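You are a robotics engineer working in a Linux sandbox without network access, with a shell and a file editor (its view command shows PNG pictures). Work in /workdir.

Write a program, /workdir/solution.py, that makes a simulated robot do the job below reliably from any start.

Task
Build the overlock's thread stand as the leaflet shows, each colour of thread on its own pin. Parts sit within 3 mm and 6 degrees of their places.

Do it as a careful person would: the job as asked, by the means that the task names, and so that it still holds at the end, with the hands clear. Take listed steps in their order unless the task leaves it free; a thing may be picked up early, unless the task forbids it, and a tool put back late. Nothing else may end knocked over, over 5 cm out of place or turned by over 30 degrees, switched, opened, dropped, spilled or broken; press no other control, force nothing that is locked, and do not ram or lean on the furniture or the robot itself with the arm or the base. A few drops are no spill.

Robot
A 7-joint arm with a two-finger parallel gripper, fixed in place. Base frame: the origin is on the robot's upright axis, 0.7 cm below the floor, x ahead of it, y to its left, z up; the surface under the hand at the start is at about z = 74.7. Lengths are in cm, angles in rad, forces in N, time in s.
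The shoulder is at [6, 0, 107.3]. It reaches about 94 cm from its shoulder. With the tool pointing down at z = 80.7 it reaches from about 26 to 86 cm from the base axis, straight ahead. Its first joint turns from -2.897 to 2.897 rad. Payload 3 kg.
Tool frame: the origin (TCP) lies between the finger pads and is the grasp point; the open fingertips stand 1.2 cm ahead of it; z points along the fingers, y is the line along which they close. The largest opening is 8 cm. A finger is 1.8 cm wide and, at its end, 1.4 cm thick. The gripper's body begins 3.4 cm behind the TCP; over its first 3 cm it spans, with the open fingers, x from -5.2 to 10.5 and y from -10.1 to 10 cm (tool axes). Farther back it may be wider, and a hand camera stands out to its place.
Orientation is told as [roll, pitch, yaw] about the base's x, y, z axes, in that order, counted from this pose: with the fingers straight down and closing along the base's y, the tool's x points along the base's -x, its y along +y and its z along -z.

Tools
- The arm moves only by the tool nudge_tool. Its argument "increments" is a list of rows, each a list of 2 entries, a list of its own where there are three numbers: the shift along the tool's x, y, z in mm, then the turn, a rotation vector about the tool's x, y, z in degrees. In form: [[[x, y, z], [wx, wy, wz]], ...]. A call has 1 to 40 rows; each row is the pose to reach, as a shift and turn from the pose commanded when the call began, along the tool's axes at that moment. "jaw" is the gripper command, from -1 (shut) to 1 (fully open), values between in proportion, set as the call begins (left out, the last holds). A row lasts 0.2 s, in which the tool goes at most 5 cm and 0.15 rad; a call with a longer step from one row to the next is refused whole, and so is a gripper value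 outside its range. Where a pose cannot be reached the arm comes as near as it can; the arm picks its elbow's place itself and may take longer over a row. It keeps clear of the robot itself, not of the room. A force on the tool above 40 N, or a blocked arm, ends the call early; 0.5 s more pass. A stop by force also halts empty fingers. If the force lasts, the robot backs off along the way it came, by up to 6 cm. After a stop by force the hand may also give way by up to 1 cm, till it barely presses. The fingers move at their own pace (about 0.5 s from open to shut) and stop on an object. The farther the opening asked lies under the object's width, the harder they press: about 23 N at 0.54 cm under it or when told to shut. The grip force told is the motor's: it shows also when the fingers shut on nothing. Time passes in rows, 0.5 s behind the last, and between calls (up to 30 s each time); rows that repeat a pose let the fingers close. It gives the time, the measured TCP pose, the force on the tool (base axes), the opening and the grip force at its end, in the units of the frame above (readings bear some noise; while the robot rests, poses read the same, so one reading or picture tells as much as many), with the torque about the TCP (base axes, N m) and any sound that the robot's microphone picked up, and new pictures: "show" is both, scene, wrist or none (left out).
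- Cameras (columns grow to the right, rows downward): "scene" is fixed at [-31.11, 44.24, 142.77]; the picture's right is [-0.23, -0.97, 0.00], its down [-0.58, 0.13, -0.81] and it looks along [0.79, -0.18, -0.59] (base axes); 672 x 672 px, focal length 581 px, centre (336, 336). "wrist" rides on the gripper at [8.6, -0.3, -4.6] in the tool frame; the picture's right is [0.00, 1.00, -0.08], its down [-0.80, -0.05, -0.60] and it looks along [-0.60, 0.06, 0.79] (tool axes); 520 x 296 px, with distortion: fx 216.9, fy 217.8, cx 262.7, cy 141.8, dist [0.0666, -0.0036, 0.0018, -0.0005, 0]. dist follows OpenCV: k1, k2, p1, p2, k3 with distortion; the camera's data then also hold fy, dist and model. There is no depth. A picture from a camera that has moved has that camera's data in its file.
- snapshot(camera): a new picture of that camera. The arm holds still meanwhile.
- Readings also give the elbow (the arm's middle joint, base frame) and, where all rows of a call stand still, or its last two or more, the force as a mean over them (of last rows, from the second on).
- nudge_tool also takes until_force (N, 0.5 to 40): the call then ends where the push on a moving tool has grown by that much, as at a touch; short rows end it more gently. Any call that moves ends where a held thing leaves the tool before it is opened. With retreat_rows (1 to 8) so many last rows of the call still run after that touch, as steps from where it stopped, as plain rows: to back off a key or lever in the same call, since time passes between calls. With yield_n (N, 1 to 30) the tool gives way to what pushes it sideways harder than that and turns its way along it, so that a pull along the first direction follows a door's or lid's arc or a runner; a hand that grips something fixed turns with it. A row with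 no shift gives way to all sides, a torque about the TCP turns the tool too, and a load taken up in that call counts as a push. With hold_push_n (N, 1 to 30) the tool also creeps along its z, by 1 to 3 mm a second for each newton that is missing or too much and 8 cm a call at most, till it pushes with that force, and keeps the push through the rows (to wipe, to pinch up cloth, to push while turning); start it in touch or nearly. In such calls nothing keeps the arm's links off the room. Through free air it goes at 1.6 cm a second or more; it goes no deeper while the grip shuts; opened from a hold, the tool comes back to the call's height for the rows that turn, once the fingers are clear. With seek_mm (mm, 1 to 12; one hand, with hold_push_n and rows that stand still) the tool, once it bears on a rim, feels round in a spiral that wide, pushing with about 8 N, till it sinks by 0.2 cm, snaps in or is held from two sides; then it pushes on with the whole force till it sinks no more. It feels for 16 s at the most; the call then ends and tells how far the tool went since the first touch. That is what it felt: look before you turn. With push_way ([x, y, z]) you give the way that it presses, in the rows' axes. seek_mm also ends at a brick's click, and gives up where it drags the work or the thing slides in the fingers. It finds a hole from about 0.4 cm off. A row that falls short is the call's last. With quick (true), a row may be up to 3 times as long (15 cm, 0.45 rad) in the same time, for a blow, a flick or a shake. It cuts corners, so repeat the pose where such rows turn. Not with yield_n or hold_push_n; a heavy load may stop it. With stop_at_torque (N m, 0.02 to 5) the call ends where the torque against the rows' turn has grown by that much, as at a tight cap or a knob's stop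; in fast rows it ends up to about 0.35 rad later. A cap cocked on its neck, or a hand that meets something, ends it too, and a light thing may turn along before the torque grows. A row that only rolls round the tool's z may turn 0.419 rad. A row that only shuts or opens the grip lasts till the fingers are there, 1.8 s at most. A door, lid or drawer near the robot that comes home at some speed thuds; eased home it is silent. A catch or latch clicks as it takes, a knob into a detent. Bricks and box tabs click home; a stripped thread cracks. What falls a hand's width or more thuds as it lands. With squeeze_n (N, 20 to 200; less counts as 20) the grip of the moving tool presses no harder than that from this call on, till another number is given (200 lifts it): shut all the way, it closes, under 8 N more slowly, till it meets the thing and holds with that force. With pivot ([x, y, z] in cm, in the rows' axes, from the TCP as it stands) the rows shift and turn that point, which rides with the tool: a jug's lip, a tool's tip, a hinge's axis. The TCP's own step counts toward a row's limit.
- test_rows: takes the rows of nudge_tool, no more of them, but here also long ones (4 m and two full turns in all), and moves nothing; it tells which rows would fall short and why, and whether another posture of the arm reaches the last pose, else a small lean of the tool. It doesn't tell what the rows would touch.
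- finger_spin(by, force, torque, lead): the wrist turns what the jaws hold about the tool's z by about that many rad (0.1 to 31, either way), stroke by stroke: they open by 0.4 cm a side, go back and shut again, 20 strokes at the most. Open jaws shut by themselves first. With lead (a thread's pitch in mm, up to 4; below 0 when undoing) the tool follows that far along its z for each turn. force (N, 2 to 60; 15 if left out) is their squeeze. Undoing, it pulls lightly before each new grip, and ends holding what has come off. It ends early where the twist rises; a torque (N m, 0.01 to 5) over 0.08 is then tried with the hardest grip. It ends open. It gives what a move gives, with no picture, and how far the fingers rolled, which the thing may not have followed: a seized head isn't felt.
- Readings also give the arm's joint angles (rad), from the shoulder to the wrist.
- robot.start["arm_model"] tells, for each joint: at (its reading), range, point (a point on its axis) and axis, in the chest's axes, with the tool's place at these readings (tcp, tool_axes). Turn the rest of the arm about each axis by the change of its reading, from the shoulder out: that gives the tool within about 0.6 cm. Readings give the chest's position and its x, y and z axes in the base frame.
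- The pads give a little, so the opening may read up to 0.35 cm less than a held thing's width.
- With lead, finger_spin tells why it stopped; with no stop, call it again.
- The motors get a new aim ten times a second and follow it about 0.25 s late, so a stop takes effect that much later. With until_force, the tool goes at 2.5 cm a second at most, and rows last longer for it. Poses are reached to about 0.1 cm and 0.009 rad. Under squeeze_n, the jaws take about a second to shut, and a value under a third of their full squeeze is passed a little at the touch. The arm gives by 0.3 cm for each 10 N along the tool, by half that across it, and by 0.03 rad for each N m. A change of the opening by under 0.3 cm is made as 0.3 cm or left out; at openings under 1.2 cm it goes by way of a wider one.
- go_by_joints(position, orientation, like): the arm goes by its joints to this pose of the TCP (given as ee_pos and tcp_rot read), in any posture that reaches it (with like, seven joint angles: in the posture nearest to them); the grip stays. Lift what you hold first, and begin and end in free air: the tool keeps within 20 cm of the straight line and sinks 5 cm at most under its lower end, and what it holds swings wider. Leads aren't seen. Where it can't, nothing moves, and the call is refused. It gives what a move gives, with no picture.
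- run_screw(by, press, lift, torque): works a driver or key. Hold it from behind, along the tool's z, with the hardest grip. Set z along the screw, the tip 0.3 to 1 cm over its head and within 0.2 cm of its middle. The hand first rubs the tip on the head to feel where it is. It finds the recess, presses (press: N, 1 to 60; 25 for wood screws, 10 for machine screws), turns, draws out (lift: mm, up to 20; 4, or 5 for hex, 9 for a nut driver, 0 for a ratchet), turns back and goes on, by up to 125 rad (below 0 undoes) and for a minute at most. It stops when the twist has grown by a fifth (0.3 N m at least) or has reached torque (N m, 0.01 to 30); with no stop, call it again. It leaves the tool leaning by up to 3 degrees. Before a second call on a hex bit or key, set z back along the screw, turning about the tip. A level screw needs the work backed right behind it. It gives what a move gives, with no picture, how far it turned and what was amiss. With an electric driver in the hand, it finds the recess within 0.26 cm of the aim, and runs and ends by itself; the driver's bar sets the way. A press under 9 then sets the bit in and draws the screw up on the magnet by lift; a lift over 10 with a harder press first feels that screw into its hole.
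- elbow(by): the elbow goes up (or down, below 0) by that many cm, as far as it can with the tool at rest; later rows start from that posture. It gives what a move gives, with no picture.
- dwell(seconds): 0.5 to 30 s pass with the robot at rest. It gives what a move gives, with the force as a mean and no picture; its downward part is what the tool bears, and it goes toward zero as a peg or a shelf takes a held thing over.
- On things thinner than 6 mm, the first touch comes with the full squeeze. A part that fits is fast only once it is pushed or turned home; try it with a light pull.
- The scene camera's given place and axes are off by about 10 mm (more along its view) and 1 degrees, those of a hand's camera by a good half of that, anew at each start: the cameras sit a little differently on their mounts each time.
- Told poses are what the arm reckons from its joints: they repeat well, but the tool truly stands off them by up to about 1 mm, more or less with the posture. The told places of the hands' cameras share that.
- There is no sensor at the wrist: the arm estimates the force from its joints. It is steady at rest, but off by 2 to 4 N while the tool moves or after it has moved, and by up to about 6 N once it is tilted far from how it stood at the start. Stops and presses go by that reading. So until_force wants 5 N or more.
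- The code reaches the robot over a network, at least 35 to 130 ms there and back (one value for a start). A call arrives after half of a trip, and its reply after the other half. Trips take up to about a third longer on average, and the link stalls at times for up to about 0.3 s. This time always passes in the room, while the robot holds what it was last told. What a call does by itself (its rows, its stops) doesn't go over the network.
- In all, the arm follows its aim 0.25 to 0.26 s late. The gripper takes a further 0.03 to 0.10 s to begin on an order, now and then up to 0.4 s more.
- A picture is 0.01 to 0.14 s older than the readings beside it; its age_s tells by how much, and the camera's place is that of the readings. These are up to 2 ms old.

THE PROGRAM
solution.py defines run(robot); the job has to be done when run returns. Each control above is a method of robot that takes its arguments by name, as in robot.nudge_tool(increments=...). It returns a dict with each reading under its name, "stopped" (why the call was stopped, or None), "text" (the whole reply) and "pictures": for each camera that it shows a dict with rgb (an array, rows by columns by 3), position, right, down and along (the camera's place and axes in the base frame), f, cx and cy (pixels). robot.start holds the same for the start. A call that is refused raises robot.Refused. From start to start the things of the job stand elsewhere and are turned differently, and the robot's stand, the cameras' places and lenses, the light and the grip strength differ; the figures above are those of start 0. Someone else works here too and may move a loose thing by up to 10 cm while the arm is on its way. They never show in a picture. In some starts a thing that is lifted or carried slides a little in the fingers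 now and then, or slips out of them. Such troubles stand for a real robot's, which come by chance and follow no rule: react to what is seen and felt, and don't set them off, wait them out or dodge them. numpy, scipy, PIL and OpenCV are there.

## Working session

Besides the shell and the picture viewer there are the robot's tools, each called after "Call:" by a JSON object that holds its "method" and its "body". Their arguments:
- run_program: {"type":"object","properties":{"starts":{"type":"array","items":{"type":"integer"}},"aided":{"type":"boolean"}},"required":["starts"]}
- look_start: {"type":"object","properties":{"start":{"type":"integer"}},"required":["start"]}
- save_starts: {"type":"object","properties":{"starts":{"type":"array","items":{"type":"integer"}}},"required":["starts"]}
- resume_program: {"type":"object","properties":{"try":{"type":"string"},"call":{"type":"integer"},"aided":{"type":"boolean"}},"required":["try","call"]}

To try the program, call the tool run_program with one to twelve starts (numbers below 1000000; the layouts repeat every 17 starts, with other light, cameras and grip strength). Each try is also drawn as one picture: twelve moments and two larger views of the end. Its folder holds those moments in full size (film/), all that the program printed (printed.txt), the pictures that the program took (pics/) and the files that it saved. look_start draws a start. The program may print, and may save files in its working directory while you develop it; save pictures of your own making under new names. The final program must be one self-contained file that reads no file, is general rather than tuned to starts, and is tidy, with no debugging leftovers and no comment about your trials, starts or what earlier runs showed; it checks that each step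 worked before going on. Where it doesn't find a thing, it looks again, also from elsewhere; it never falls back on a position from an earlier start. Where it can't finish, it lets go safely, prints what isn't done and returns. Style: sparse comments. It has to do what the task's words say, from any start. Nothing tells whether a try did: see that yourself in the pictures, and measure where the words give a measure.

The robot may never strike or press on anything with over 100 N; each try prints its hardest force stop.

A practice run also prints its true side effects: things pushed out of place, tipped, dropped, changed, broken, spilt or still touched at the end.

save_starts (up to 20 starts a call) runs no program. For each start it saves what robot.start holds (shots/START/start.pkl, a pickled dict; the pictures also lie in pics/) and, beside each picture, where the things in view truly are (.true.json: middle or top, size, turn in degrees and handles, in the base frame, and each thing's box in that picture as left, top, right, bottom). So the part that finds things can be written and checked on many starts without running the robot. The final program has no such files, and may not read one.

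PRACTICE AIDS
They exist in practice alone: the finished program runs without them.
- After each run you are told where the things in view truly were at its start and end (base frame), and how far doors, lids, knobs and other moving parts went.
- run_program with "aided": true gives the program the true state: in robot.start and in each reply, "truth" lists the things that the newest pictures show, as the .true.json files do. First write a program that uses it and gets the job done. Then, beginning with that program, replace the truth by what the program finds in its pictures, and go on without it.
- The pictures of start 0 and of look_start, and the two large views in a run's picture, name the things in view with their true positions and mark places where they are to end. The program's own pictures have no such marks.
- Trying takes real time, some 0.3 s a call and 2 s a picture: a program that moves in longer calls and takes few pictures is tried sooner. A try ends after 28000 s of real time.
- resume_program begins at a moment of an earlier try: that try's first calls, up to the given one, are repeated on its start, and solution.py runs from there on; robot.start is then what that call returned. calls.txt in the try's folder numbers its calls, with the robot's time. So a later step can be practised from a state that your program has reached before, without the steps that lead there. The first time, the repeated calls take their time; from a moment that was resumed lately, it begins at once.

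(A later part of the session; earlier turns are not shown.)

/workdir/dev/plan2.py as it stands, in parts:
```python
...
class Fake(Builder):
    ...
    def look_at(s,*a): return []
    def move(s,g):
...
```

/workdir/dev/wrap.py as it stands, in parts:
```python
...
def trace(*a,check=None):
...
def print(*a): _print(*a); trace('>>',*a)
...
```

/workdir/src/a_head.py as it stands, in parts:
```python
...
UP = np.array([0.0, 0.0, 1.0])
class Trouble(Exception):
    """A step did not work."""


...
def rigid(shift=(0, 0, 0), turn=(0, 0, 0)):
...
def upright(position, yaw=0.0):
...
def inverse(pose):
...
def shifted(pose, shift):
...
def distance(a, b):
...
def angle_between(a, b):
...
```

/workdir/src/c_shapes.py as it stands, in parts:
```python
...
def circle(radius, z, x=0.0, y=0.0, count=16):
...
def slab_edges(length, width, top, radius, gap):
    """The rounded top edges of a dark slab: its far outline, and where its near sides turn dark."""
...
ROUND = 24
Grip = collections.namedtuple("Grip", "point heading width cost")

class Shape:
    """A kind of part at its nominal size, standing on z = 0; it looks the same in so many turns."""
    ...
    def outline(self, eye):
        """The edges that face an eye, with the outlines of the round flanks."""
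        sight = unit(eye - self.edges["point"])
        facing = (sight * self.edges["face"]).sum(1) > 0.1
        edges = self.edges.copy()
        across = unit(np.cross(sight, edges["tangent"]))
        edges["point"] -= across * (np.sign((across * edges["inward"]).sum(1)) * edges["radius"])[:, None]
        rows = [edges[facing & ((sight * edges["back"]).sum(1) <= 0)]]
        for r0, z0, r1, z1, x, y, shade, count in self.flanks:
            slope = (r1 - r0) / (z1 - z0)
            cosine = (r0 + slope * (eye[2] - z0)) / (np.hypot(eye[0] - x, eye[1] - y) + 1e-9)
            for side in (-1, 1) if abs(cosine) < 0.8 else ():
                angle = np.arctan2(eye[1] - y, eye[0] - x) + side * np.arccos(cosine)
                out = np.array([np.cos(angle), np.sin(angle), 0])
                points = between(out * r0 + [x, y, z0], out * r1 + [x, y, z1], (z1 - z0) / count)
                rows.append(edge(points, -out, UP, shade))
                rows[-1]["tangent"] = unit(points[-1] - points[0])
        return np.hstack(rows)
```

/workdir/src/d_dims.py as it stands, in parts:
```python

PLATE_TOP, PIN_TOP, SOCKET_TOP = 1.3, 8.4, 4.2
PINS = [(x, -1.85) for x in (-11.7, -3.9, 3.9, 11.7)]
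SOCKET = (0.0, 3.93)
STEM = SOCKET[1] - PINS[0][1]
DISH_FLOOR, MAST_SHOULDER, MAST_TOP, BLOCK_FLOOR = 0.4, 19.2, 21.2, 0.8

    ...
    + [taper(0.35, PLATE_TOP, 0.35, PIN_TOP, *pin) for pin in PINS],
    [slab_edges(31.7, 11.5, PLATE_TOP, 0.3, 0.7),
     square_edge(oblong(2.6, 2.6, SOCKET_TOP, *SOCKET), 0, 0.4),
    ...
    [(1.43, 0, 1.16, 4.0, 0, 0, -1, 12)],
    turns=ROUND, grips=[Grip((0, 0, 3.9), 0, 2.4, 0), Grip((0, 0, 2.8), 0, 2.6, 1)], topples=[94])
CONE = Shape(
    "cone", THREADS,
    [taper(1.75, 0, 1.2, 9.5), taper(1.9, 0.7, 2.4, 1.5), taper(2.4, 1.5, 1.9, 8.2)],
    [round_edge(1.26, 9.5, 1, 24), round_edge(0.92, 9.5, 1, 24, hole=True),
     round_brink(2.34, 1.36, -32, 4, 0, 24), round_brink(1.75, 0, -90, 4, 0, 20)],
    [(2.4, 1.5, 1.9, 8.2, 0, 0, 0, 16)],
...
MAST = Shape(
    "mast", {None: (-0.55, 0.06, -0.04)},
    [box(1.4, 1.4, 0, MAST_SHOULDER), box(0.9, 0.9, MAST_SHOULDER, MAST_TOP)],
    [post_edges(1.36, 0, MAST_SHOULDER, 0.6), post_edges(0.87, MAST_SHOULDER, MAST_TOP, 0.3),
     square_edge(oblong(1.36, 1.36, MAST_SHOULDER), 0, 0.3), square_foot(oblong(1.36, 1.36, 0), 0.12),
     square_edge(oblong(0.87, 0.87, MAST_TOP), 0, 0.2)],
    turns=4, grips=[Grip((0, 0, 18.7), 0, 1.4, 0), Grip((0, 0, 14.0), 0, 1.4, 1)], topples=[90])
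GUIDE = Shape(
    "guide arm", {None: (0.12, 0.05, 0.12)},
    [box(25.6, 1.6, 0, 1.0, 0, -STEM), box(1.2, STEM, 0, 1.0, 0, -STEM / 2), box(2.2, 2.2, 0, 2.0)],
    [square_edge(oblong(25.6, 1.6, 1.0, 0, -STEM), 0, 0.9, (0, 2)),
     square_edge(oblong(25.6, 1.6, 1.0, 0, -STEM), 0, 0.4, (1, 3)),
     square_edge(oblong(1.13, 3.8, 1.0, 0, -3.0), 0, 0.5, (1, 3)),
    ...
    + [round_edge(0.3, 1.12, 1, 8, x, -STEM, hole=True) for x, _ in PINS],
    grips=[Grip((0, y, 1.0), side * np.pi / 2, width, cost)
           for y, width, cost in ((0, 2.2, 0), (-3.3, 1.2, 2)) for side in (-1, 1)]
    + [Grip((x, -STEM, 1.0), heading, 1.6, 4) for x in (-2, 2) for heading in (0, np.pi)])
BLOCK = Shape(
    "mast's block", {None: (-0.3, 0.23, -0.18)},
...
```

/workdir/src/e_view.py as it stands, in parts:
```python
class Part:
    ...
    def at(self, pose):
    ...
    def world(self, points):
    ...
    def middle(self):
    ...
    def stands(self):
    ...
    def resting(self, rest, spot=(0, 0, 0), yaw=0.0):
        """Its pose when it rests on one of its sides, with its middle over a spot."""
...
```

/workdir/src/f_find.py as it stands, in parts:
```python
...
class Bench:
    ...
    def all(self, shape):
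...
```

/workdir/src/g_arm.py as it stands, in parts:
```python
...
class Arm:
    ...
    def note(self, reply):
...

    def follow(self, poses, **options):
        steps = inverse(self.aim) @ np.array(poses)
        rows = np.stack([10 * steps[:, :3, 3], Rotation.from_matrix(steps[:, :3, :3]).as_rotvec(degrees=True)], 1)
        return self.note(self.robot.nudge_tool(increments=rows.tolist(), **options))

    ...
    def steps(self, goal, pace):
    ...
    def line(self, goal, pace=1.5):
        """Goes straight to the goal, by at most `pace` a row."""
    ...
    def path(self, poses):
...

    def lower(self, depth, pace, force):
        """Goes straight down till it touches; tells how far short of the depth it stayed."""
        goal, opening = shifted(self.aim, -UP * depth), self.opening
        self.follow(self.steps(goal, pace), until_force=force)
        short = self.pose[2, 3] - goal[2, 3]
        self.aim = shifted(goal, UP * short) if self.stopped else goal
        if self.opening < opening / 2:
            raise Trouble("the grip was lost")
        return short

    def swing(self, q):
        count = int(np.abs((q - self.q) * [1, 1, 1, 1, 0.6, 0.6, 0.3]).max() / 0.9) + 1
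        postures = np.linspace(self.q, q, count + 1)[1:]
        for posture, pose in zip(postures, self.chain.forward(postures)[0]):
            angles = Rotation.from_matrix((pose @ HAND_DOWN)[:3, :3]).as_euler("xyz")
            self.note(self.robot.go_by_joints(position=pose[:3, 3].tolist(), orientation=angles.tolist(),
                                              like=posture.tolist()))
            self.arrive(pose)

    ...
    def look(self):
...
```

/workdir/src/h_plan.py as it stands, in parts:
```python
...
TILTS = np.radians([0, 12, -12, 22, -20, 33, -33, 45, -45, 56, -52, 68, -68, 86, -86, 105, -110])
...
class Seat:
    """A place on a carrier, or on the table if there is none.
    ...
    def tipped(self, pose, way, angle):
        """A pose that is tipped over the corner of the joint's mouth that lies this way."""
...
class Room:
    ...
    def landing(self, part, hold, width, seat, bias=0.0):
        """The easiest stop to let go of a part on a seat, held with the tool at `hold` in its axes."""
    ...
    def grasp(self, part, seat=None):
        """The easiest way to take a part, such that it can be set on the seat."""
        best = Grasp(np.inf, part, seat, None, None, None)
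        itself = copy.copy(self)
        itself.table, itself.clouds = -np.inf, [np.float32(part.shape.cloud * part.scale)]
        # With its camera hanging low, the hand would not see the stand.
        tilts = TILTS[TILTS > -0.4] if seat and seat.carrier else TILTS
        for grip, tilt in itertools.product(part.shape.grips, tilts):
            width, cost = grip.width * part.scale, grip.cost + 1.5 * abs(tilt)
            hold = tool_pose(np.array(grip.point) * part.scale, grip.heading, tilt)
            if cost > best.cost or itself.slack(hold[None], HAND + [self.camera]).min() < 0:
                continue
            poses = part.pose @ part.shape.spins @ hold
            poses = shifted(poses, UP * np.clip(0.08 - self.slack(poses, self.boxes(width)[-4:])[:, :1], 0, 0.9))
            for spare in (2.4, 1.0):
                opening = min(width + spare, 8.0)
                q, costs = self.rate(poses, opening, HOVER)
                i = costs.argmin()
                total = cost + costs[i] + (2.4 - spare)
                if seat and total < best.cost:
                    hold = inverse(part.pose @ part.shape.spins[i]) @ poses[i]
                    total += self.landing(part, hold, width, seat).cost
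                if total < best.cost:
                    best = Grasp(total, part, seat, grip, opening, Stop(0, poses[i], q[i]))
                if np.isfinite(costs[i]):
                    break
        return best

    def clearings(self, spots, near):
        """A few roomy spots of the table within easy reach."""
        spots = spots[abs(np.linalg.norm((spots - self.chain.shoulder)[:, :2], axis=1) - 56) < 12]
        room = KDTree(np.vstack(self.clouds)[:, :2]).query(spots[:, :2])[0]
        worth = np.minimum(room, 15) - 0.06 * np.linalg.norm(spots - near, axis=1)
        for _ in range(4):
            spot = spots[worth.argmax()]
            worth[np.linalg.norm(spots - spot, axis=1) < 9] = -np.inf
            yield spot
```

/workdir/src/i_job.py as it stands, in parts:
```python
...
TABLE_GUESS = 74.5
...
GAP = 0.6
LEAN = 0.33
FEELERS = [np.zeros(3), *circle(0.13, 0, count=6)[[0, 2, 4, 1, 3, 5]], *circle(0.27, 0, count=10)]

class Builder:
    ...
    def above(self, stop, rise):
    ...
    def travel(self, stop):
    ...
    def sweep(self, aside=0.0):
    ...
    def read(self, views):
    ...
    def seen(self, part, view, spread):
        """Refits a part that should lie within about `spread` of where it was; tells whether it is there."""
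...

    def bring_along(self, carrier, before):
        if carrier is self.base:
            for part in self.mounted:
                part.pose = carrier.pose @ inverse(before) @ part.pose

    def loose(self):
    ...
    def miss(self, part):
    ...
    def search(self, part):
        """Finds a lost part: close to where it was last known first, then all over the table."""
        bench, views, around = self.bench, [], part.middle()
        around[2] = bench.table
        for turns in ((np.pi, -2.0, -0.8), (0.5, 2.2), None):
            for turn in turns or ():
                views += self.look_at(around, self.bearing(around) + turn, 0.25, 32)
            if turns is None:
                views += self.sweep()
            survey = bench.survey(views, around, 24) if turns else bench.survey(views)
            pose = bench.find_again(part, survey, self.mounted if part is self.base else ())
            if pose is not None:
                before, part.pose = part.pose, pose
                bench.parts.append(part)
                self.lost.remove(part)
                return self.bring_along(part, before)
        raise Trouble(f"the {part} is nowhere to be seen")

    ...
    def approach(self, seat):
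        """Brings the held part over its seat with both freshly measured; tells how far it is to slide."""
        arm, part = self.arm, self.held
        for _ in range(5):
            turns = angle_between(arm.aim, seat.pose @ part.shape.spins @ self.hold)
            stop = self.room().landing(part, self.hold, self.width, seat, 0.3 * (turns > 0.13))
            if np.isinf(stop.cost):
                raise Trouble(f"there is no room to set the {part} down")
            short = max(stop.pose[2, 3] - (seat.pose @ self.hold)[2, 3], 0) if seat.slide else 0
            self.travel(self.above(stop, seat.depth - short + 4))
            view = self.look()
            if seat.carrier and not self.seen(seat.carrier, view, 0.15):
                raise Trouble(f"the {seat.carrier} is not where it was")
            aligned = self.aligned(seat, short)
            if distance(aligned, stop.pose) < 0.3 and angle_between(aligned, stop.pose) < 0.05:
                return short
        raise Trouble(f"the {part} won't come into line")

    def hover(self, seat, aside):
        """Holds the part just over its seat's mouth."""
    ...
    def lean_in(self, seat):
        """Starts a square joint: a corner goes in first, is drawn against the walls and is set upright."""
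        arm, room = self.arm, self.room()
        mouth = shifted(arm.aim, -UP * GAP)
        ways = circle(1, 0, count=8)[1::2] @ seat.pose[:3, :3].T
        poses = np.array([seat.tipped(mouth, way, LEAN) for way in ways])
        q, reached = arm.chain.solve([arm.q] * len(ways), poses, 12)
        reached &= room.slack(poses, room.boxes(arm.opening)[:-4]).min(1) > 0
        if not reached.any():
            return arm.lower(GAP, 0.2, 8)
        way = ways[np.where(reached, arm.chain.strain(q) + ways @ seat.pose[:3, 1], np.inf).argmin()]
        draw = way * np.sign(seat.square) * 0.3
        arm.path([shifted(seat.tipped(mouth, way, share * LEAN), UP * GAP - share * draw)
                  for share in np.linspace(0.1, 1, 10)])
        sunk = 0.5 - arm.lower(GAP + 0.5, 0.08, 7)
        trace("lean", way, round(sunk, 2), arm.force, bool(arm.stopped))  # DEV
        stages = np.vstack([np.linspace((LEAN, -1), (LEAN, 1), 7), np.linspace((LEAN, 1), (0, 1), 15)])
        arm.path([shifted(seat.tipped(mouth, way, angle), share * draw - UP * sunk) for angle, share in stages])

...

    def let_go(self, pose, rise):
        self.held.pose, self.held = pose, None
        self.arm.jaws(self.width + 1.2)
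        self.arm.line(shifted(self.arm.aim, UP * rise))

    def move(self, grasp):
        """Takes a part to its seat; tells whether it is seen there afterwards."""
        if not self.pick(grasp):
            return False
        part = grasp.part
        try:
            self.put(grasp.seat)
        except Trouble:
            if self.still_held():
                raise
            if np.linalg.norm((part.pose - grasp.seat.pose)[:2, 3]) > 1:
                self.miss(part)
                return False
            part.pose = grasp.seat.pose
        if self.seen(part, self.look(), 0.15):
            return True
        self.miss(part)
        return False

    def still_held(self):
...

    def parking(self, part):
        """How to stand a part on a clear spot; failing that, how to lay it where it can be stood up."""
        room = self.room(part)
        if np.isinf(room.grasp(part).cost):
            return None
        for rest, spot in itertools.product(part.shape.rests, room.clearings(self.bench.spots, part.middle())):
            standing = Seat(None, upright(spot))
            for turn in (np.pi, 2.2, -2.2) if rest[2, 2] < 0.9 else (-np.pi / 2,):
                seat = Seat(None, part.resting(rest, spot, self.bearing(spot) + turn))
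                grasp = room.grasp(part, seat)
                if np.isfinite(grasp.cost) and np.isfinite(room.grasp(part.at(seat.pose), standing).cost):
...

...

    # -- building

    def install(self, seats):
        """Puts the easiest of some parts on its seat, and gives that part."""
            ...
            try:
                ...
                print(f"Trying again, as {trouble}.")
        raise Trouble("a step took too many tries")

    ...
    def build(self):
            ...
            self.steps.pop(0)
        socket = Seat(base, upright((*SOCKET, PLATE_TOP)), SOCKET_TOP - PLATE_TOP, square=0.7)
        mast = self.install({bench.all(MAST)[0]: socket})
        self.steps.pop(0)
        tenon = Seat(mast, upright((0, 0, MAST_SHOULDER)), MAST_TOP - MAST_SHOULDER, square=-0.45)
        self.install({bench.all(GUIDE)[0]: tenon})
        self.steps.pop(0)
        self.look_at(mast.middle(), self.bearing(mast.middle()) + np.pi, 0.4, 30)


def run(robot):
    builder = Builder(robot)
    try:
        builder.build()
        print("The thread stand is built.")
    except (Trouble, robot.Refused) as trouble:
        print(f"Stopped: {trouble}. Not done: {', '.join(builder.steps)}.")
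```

View /workdir/pics/s.png

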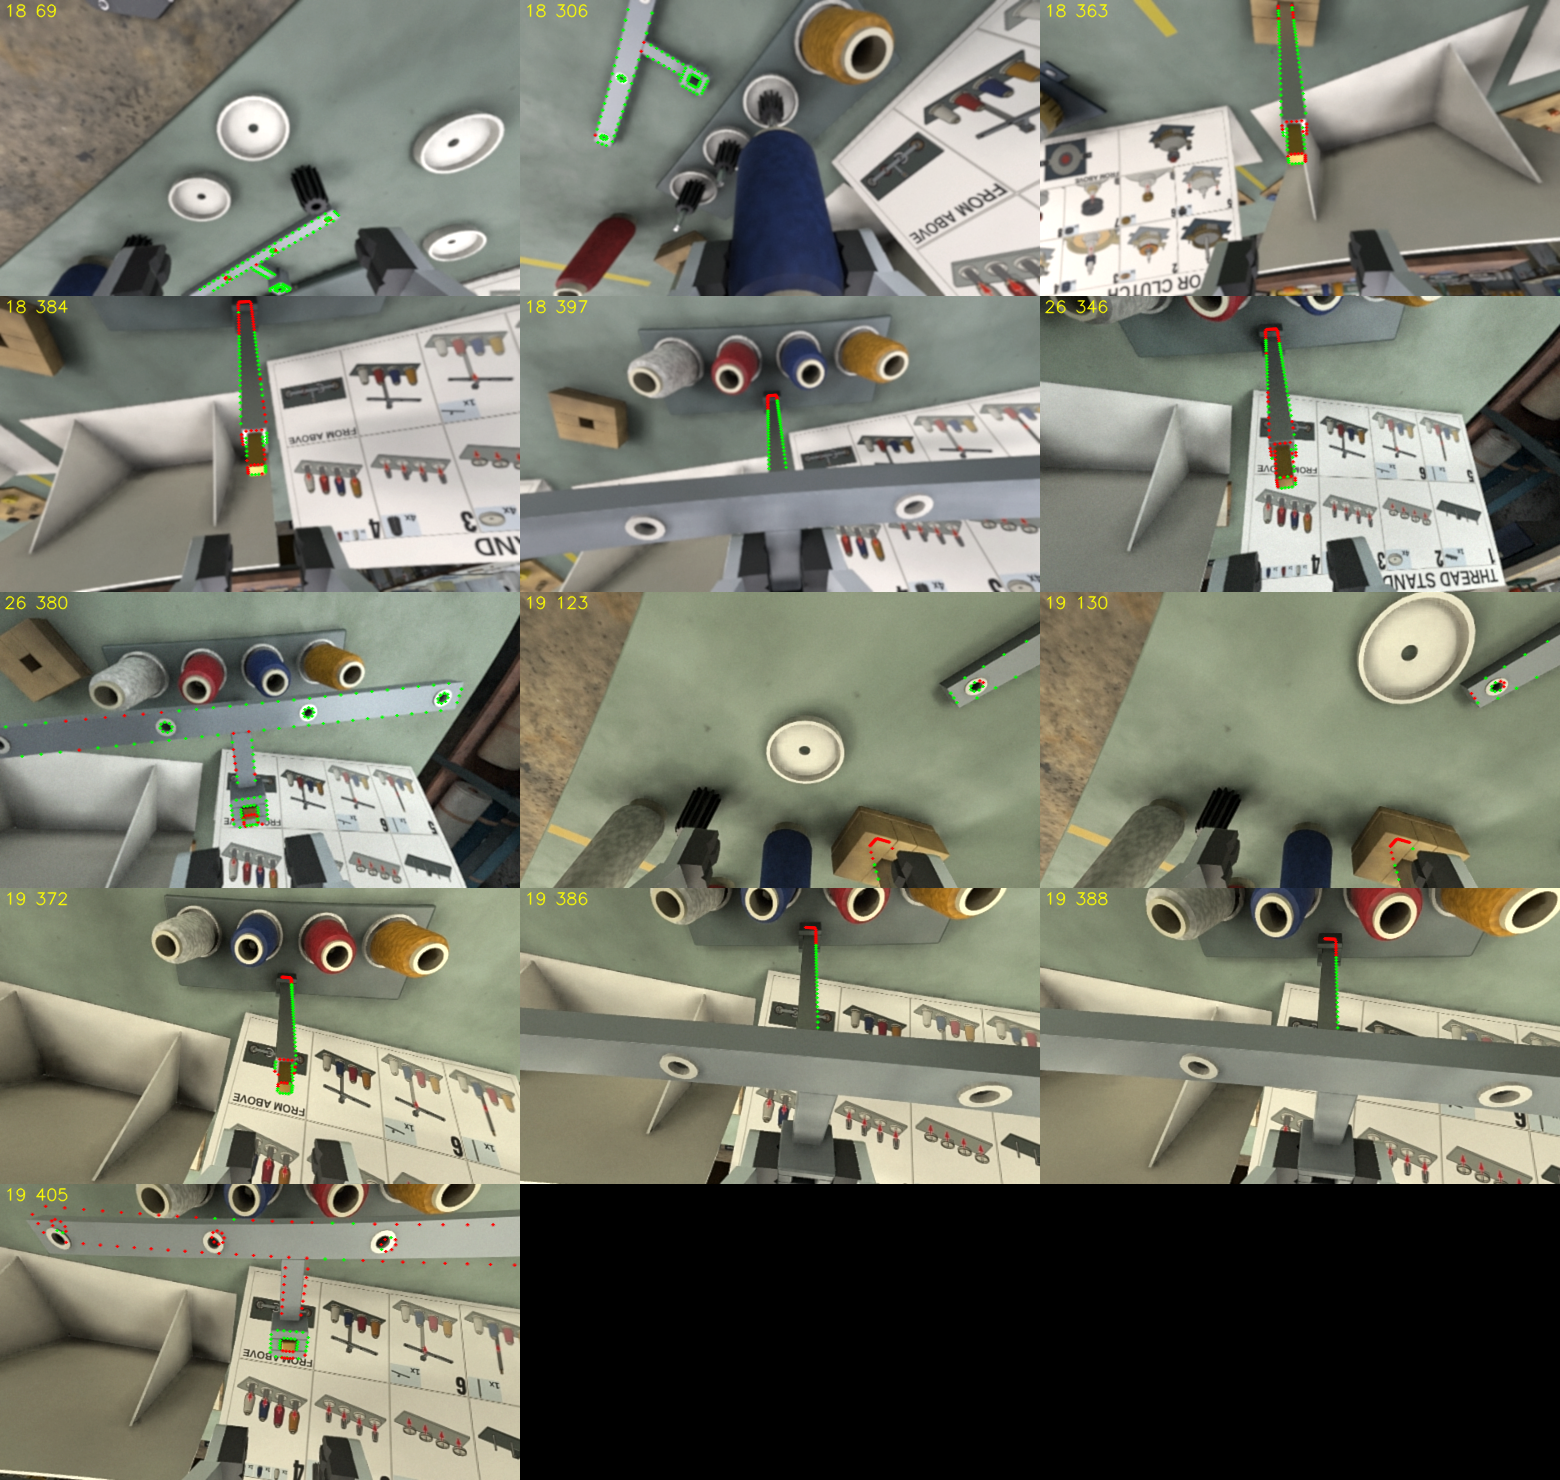

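```bash
cd /workdir && python - <<'E'
def sub(p,*pairs):
    s=open(p).read()
    for a,b in pairs:
        assert s.count(a)==1,(p,a,s.count(a)); s=s.replace(a,b)
    open(p,'w').write(s)
def cut(p,a,b,new):
    s=open(p).read(); i=s.index(a); j=s.index(b,i) if b else len(s); open(p,'w').write(s[:i]+new+s[j:])
open('dev/ed.py','w').write('''def sub(p,*pairs):
    s=open(p).read()
    for a,b in pairs:
        assert s.count(a)==1,(p,a,s.count(a)); s=s.replace(a,b)
    open(p,'w').write(s)
def cut(p,a,b,new):
    s=open(p).read(); i=s.index(a); j=s.index(b,i) if b else len(s); open(p,'w').write(s[:i]+new+s[j:])
''')
sub('src/c_shapes.py',
 ('facing = (sight * self.edges["face"]).sum(1) > 0.1','facing = (sight * self.edges["face"]).sum(1) > np.where(self.edges["back"].any(1), 0, 0.1)'),
 ('"point heading width cost")','"point heading width cost firm", defaults=[True])'))
sub('src/d_dims.py',
 ("PLATE_TOP, PIN_TOP, SOCKET_TOP = 1.3, 8.4, 4.2","PLATE_TOP, PIN_TOP, SOCKET_TOP = 1.4, 8.4, 4.2"),
 ("slab_edges(31.7, 11.5, PLATE_TOP, 0.3, 0.7)","slab_edges(31.7, 11.5, PLATE_TOP - 0.1, 0.3, 0.7)"),
 ("0.4, 19.2, 21.2, 0.8","0.4, 19.1, 21.2, 0.8"),
 ("[Grip((0, 0, 3.9), 0, 2.4, 0), Grip((0, 0, 2.8), 0, 2.6, 1)]","[Grip((0, 0, 3.1), 0, 2.5, 0), Grip((0, 0, 3.9), 0, 2.4, 0.5)]"),
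 ("Grip((0, 0, 18.7), 0, 1.4, 0)","Grip((0, 0, 18.5), 0, 1.4, 0)"),
 ('''    grips=[Grip((0, y, 1.0), side * np.pi / 2, width, cost)
           for y, width, cost in ((0, 2.2, 0), (-3.3, 1.2, 2)) for side in (-1, 1)]
    + [Grip((x, -STEM, 1.0), heading, 1.6, 4) for x in (-2, 2) for heading in (0, np.pi)])''',
 '''    grips=[Grip((0, y, 1.0), side * np.pi / 2, width, cost, y == 0)
           for y, width, cost in ((0, 2.2, 1), (-3.3, 1.2, 0)) for side in (-1, 1)]
    + [Grip((x, -STEM, 1.0), heading, 1.6, 2, False) for x in (-2, 2) for heading in (0, np.pi)])'''),
 ('''BLOCK = Shape(''','''# The guide arm's weight takes up the play in both square joints.
SAG = rigid((0, -0.5, -0.05), (0.07, 0, 0))
BLOCK = Shape('''))
cut('src/g_arm.py','    def lower(','    def swing(','''    def lower(self, depth, pace, force, stir=0.0):
        """Goes down, in small circles if it stirs, till it touches; tells how far short it stayed."""
        goal, opening = shifted(self.aim, -UP * depth), self.opening
        poses = np.array(self.steps(goal, pace))
        poses[:-1, :3, 3] += np.resize(circle(stir, 0, count=6), (len(poses) - 1, 3))
        self.follow(poses, until_force=force)
        shorts = self.pose[2, 3] - poses[:, 2, 3]
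        reached = abs(shorts).argmin()
        self.aim = shifted(poses[reached], UP * shorts[reached]) if self.stopped else goal
        if self.opening < opening / 2:
            raise Trouble("the grip was lost")
        return shorts[-1]

''')
sub('src/h_plan.py',
 ('''        # With its camera hanging low, the hand would not see the stand.
        tilts = TILTS[TILTS > -0.4] if seat and seat.carrier else TILTS
        for grip, tilt in itertools.product(part.shape.grips, tilts):
''','''        for grip, tilt in itertools.product(part.shape.grips, TILTS):
            # Fitting takes a firm grip, and a camera that doesn't hang too low to see the stand.
            if seat and seat.carrier and not (grip.firm and tilt > -0.4):
                continue
'''))
cut('src/h_plan.py','    def clearings(',None,'''    def clearings(self, part, spots):
        """Roomy seats for a part on the table, within easy reach; upright ones come first."""
        things, table = KDTree(np.vstack(self.clouds)[:, :2]), KDTree(spots[:, :2])
        spots = spots[abs(np.linalg.norm((spots - self.chain.shoulder)[:, :2], axis=1) - 56) < 12]
        worth = np.minimum(things.query(spots[:, :2])[0], 16) - 0.06 * np.linalg.norm(spots - part.middle(), axis=1)
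        chosen = []
        for _ in range(4):
            chosen.append(spots[worth.argmax()])
            worth[np.linalg.norm(spots - chosen[-1], axis=1) < 9] = -np.inf
        for rest, spot in itertools.product(part.shape.rests, chosen):
            bearing = np.arctan2(*(spot - self.chain.shoulder)[1::-1])
            for turn in (0,) if part.shape.turns > 1 and rest[2, 2] > 0.9 else (-np.pi / 2, np.pi, np.pi / 2):
                pose = part.resting(rest, spot, bearing + turn)
                ground = part.at(pose).world(part.shape.cloud)[:, :2]
                if things.query(ground)[0].min() > 2.5 and table.query(ground)[0].max() < 5:
                    yield Seat(None, pose)
''')
p='src/i_job.py'
sub(p,('''    def bring_along(''','''    def confirm(self, part, view):
        """Whether a part is where it should be; if the view doesn't show that, others are taken."""
        point = part.middle()
        more = (self.look_at(point, self.bearing(point) + turn, 0.3, 25) for turn in (np.pi, -1.8))
        return any(self.seen(part, view, 0.2) for views in itertools.chain([[view]], more) for view in views)

    def bring_along('''),
 ('''        for turns in ((np.pi, -2.0, -0.8), (0.5, 2.2), None):
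            for turn in turns or ():
                views += self.look_at(around, self.bearing(around) + turn, 0.25, 32)
            if turns is None:
                views += self.sweep()
''','''        for turns, aside in (((np.pi, -2.0, -0.8), 0), ((0.5, 2.2), 0), ((), 0), ((), 0.25)):
            for turn in turns:
                views += self.look_at(around, self.bearing(around) + turn, 0.25, 32)
            if not turns:
                views += self.sweep(aside)
'''),
 ('raise Trouble(f"the {part} is nowhere to be seen")','raise DeadEnd(f"the {part} is nowhere to be seen")'),
 ('''        for _ in range(5):
            turns = angle''','''        for attempt in range(5):
            turns = angle'''),
 ('''            self.travel(self.above(stop, seat.depth - short + 4))
            view = self.look()
            if seat.carrier and not self.seen(seat.carrier, view, 0.15):
                raise Trouble(f"the {seat.carrier} is not where it was")
            aligned = self.aligned(seat, short)
            if distance(aligned, stop.pose) < 0.3 and angle_between(aligned, stop.pose) < 0.05:
''','''            self.travel(self.above(stop, seat.depth - short + 4))
            view = self.look()
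            if seat.carrier and not attempt and not self.confirm(seat.carrier, view):
                self.miss(seat.carrier)
                self.search(seat.carrier)
            aligned = self.aligned(seat, seat.depth + 4)
            if distance(aligned, arm.aim) < 0.3 and angle_between(aligned, arm.aim) < 0.05:
'''))
cut(p,"        draw = way * np.sign","    def let_go(",'''        # The mast's top gives way by its play, so the guide arm has to be drawn farther.
        first, last = (-0.3, 0.3) if seat.square > 0 else (0.3, -0.75)
        arm.path([shifted(seat.tipped(mouth, way, share * LEAN), UP * GAP + share * first * way)
                  for share in np.linspace(0.1, 1, 10)])
        sunk = 0.5 - arm.lower(GAP + 0.5, 0.08, 7)
        trace("lean", way, round(sunk, 2), arm.force, bool(arm.stopped))  # DEV
        stages = np.vstack([np.linspace((LEAN, first), (LEAN, last), 9), np.linspace((LEAN, last), (0, last), 15)])
        arm.path([shifted(seat.tipped(mouth, way, angle), draw * way - UP * sunk) for angle, draw in stages])

    def enter(self, seat, feeler):
        """Starts the held part on its seat; tells whether it went in."""
        arm = self.arm
        self.hover(seat, feeler)
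        mouth = arm.aim[2, 3] - GAP
        if seat.square:
            self.lean_in(seat)
        stir = 0.12 if feeler.any() and not seat.square else 0
        stuck = arm.lower(arm.aim[2, 3] - mouth + 1.0, 0.06 if stir else 0.2, 12, stir)
        trace("enter", self.held, round(stuck, 2), arm.force, feeler)  # DEV
        if stuck < 0.3 and seat.square:
            arm.line(self.aligned(seat, self.height(seat)), 0.1)
        return stuck < 0.3

    def height(self, seat):
        return self.arm.aim[2, 3] - self.aligned(seat)[2, 3]

    def sink(self, seat, short):
        """Takes the held part down till it is `short` of its seat; tells whether it got there."""
        arm = self.arm
        if self.height(seat) - short > 0.5:
            arm.lower(self.height(seat) - short - 0.3, 0.5, 14)
        arm.lower(np.clip(self.height(seat) - short, 0, 1) + (0.05 if short else 0.5), 0.12, 7)
        self.look()
        goal = self.aligned(seat, short)
        trace("down", self.held, round(short, 2), (arm.pose - goal)[:3, 3], round(angle_between(arm.pose, goal), 3), arm.force)  # DEV
        return abs(arm.pose[2, 3] - goal[2, 3]) < 0.35 and angle_between(arm.pose, goal) < 0.1

    def put(self, seat):
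        arm = self.arm
        short = self.approach(seat)
        for feeler in FEELERS:
            if (not seat.carrier or self.enter(seat, feeler)) and self.sink(seat, short):
                arm.line(shifted(arm.aim, UP * (arm.pose[2, 3] - arm.aim[2, 3] - 0.05)), 0.2)
                return self.let_go(seat.pose, max(seat.depth - short + 3, 7))
            arm.line(shifted(arm.aim, UP * (seat.depth + GAP - self.height(seat))), 0.5)
            if not seat.carrier:
                self.hover(seat, feeler)
        raise Trouble(f"the {self.held} won't go onto its place")

''')
sub(p,('''            part.pose = grasp.seat.pose
        if self.seen(part, self.look(), 0.15):''','''            part.pose = grasp.seat.pose
        if part.shape is GUIDE and grasp.seat.carrier:
            part.pose = part.pose @ SAG
        if self.confirm(part, self.look()):'''),
 ("short = max(stop.pose[2, 3] - (seat.pose @ self.hold)[2, 3], 0) if seat.slide else 0","short = round(stop.pose[2, 3] - (seat.pose @ self.hold)[2, 3], 2) if seat.slide else 0"))
cut(p,"    def parking(","    # -- building",'''    def parking(self, part, seat=None):
        """How to move a part to a clear spot from which it can go on to its seat, or at least be stood up."""
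        room = self.room(part)
        if np.isinf(room.grasp(part).cost):
            return None
        for clearing in room.clearings(part, self.bench.spots):
            parked, grasp = part.at(clearing.pose), room.grasp(part, clearing)
            onward = seat if parked.stands() else next(room.clearings(parked, self.bench.spots))
            if np.isfinite(grasp.cost) and np.isfinite(room.grasp(parked, onward).cost):
                return grasp
        return None

    def make_room(self, seats):
        """Brings one of the parts to where it is easy to take, or else moves aside what is in its way."""
        for grasp in filter(None, itertools.starmap(self.parking, seats.items())):
            return self.move(grasp)
        for count, part in itertools.product((1, 2), seats):
            near = sorted(self.loose(), key=lambda other: np.linalg.norm(other.middle() - part.middle()))[1:6]
            for blockers in itertools.combinations(sorted(near, key=lambda other: other.shape.height), count):
                if np.isfinite(self.room(part, *blockers).grasp(part).cost):
                    for grasp in filter(None, map(self.parking, blockers)):
                        return self.move(grasp)
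        raise DeadEnd(f"the {part} can't be reached")

    def set_down(self):
        """Puts whatever is still held on a clear spot of the table."""
        if self.still_held():
            part, room = self.held, self.room()
            for seat in room.clearings(part, self.bench.spots):
                if np.isfinite(room.landing(part, self.hold, self.width, seat).cost):
                    return self.put(seat)
            raise Trouble(f"there is no room for the {part}")

    def withdraw(self):
        """Leaves the hand empty and high over the table."""
        arm = self.arm
        try:
            self.set_down()
        except Trouble:
            if self.still_held():
                arm.lower(arm.aim[2, 3] - self.bench.table, 1.0, 8)
                self.let_go(arm.pose @ inverse(self.hold), 7)
        arm.line(shifted(arm.aim, UP * np.clip(TABLE_GUESS + 40 - arm.aim[2, 3], 0, 25)))

''')
sub(p,('raise Trouble("a step took too many tries")','raise DeadEnd("a step took too many tries")'))
cut(p,"        socket = Seat(base",None,'''        socket = Seat(base, upright((*SOCKET, PLATE_TOP)), SOCKET_TOP - PLATE_TOP, square=0.7)
        tenon = Seat(base, upright((*SOCKET, PLATE_TOP + MAST_SHOULDER)), MAST_TOP - MAST_SHOULDER, square=-0.45)
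        for shape, seat in ((MAST, socket), (GUIDE, tenon)):
            self.install({bench.all(shape)[0]: seat})
            self.steps.pop(0)
        self.inspect()

    def inspect(self):
        """A last look at the parts that can still be seen."""
        point = self.base.middle()
        views = self.look_at(point, self.bearing(point) + np.pi, 0.3, 36) or [self.look()]
        for part in self.mounted:
            if part.shape in (CONE, GUIDE) and not self.confirm(part, views[0]):
                self.steps.append(str(part))
        if self.steps:
            raise DeadEnd("not everything has stayed in its place")


def run(robot):
    builder = Builder(robot)
    try:
        builder.build()
        print("The thread stand is built.")
    except (Trouble, DeadEnd) as trouble:
        print(f"Stopped, as {trouble}. Not done: {', '.join(builder.steps)}.")
    try:
        builder.withdraw()
    except Trouble as trouble:
        print(f"The hand may not be clear, as {trouble}.")
''')
sub(p,("FEELERS = [np.zeros(3), *circle(0.13, 0, count=6)[[0, 2, 4, 1, 3, 5]], *circle(0.27, 0, count=10)]",
 "FEELERS = [np.zeros(3), *circle(0.07, 0, count=3), *-circle(0.15, 0, count=3), *circle(0.27, 0, count=6)]"))
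sub('src/a_head.py',('''    """A step did not work."""
''','''    """A step did not work, and may be tried again."""


class DeadEnd(Exception):
    """The job can't be finished."""
'''))
sub('src/g_arm.py',
 ("        return self.note(self.robot.nudge_tool(increments=rows.tolist(), **options))","        return self.call(self.robot.nudge_tool, increments=rows.tolist(), **options)"),
 ('''            self.note(self.robot.go_by_joints(position=pose[:3, 3].tolist(), orientation=angles.tolist(),
                                              like=posture.tolist()))
''','''            self.call(self.robot.go_by_joints, position=pose[:3, 3].tolist(), orientation=angles.tolist(),
                      like=posture.tolist())
'''),
 ('''    def follow(''','''    def call(self, control, **arguments):
        try:
            return self.note(control(**arguments))
        except self.robot.Refused as refusal:
            raise Trouble(f"a move was refused ({refusal})") from refusal

    def follow('''))
E
dev/build.sh dev/wrap.py; cd dev; (python plan2.py 0 1 2 3 4 5 6 7 8 > /tmp/a.txt 2>&1 &  python plan2.py 9 10 11 12 13 14 15 16 > /tmp/b.txt 2>&1; wait); cat /tmp/a.txt /tmp/b.txt
```

```text
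1676 solution.py
Traceback (most recent call last):
  File "/workdir/dev/plan2.py", line 23, in <module>
    try: f.build()
         ~~~~~~~^^
  File "/workdir/src/i_job.py", line 445, in build
    self.inspect()
    ~~~~~~~~~~~~^^
  File "/workdir/src/i_job.py", line 450, in inspect
    views = self.look_at(point, self.bearing(point) + np.pi, 0.3, 36) or [self.look()]
                                                                          ~~~~~~~~~^^
  File "/workdir/src/i_job.py", line 67, in look
    view = self.arm.look()
  File "/workdir/src/g_arm.py", line 80, in look
    picture = self.follow([self.aim], show="wrist")["pictures"]["wrist"]
              ~~~~~~~~~~~^^^^^^^^^^^^^^^^^^^^^^^^^^
  File "/workdir/src/g_arm.py", line 34, in follow
    return self.call(self.robot.nudge_tool, increments=rows.tolist(), **options)
                     ^^^^^^^^^^^^^^^^^^^^^
AttributeError: 'R' object has no attribute 'nudge_tool'
Traceback (most recent call last):
  File "/workdir/dev/plan2.py", line 23, in <module>
    try: f.build()
         ~~~~~~~^^
  File "/workdir/src/i_job.py", line 445, in build
    self.inspect()
    ~~~~~~~~~~~~^^
  File "/workdir/src/i_job.py", line 450, in inspect
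    views = self.look_at(point, self.bearing(point) + np.pi, 0.3, 36) or [self.look()]
                                                                          ~~~~~~~~~^^
  File "/workdir/src/i_job.py", line 67, in look
    view = self.arm.look()
  File "/workdir/src/g_arm.py", line 80, in look
    picture = self.follow([self.aim], show="wrist")["pictures"]["wrist"]
              ~~~~~~~~~~~^^^^^^^^^^^^^^^^^^^^^^^^^^
  File "/workdir/src/g_arm.py", line 34, in follow
    return self.call(self.robot.nudge_tool, increments=rows.tolist(), **options)
                     ^^^^^^^^^^^^^^^^^^^^^
AttributeError: 'R' object has no attribute 'nudge_tool'
```

```bash
cd /workdir; wc -l src/*.py; cat dev/plan2.py; cat dev/build.sh
```

```text
   84 src/a_head.py
   71 src/b_chain.py
  162 src/c_shapes.py
   76 src/d_dims.py
  257 src/e_view.py
  244 src/f_find.py
   81 src/g_arm.py
  181 src/h_plan.py
  468 src/i_job.py
 1624 total
from map1 import *
class R:
    def __init__(s,st): s.start=st
class Fake(Builder):
    def __init__(s,n,tweak=None):
        st,parts=layout(n); Builder.__init__(s,R(st)); b=s.bench=Bench.__new__(Bench); b.parts=parts; s.base=b.all(BASE)[0]
        if not b.all(BLOCK): m=b.all(MAST)[0]; parts.append(Part(BLOCK,shifted(m.pose,-UP*.8*m.scale),m.scale))
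        b.centre=s.centre.copy(); b.centre[2]=s.base.pose[2,3]; b.scale=s.base.scale
        g=np.mgrid[-20:100:2,-80:80:2,0:1].reshape(3,-1).T+UP*b.table
        b.spots=g[abs(wrap(np.arctan2(g[:,1],g[:,0]-6)-s.bearing(s.centre)))<.9]; s.out=[]
        s.threads=list(np.random.permutation(list(THREADS)))
        for p,c in zip(b.all(CONE),THREADS): p.colour=c
    def explore(s): pass
    def look_at(s,*a): return []
    def move(s,g):
        p=g.part; h=inverse(p.pose)@g.stop.pose
        s.out.append(('' if g.seat.carrier else 'PARK' if g.seat.pose[2,2]>.9 else 'LAY')+f"{p.shape.name[0]}{g.cost:.0f}"+(f"/{np.degrees(np.arctan2(h[2,0],-h[2,2])):.0f}" if abs(h[2,0])>.05 else '')+(f"g{p.shape.grips.index(g.grip)}" if g.grip.cost else ''))
        p.pose=g.seat.pose; return True
if __name__=='__main__':
  import builtins,common; common.print=lambda *a:None
  for n in map(int,sys.argv[1:]):
    t0=time.time(); f=Fake(n)
    try: f.build()
    except Trouble as e: f.out.append(str(e))
    print(n,' '.join(f.out),round(time.time()-t0),flush=True)
#!/bin/bash
# build.sh [extra files]: dev build
cd /workdir; cat src/*.py "$@" > solution.py; python -m py_compile solution.py; wc -l solution.py
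```

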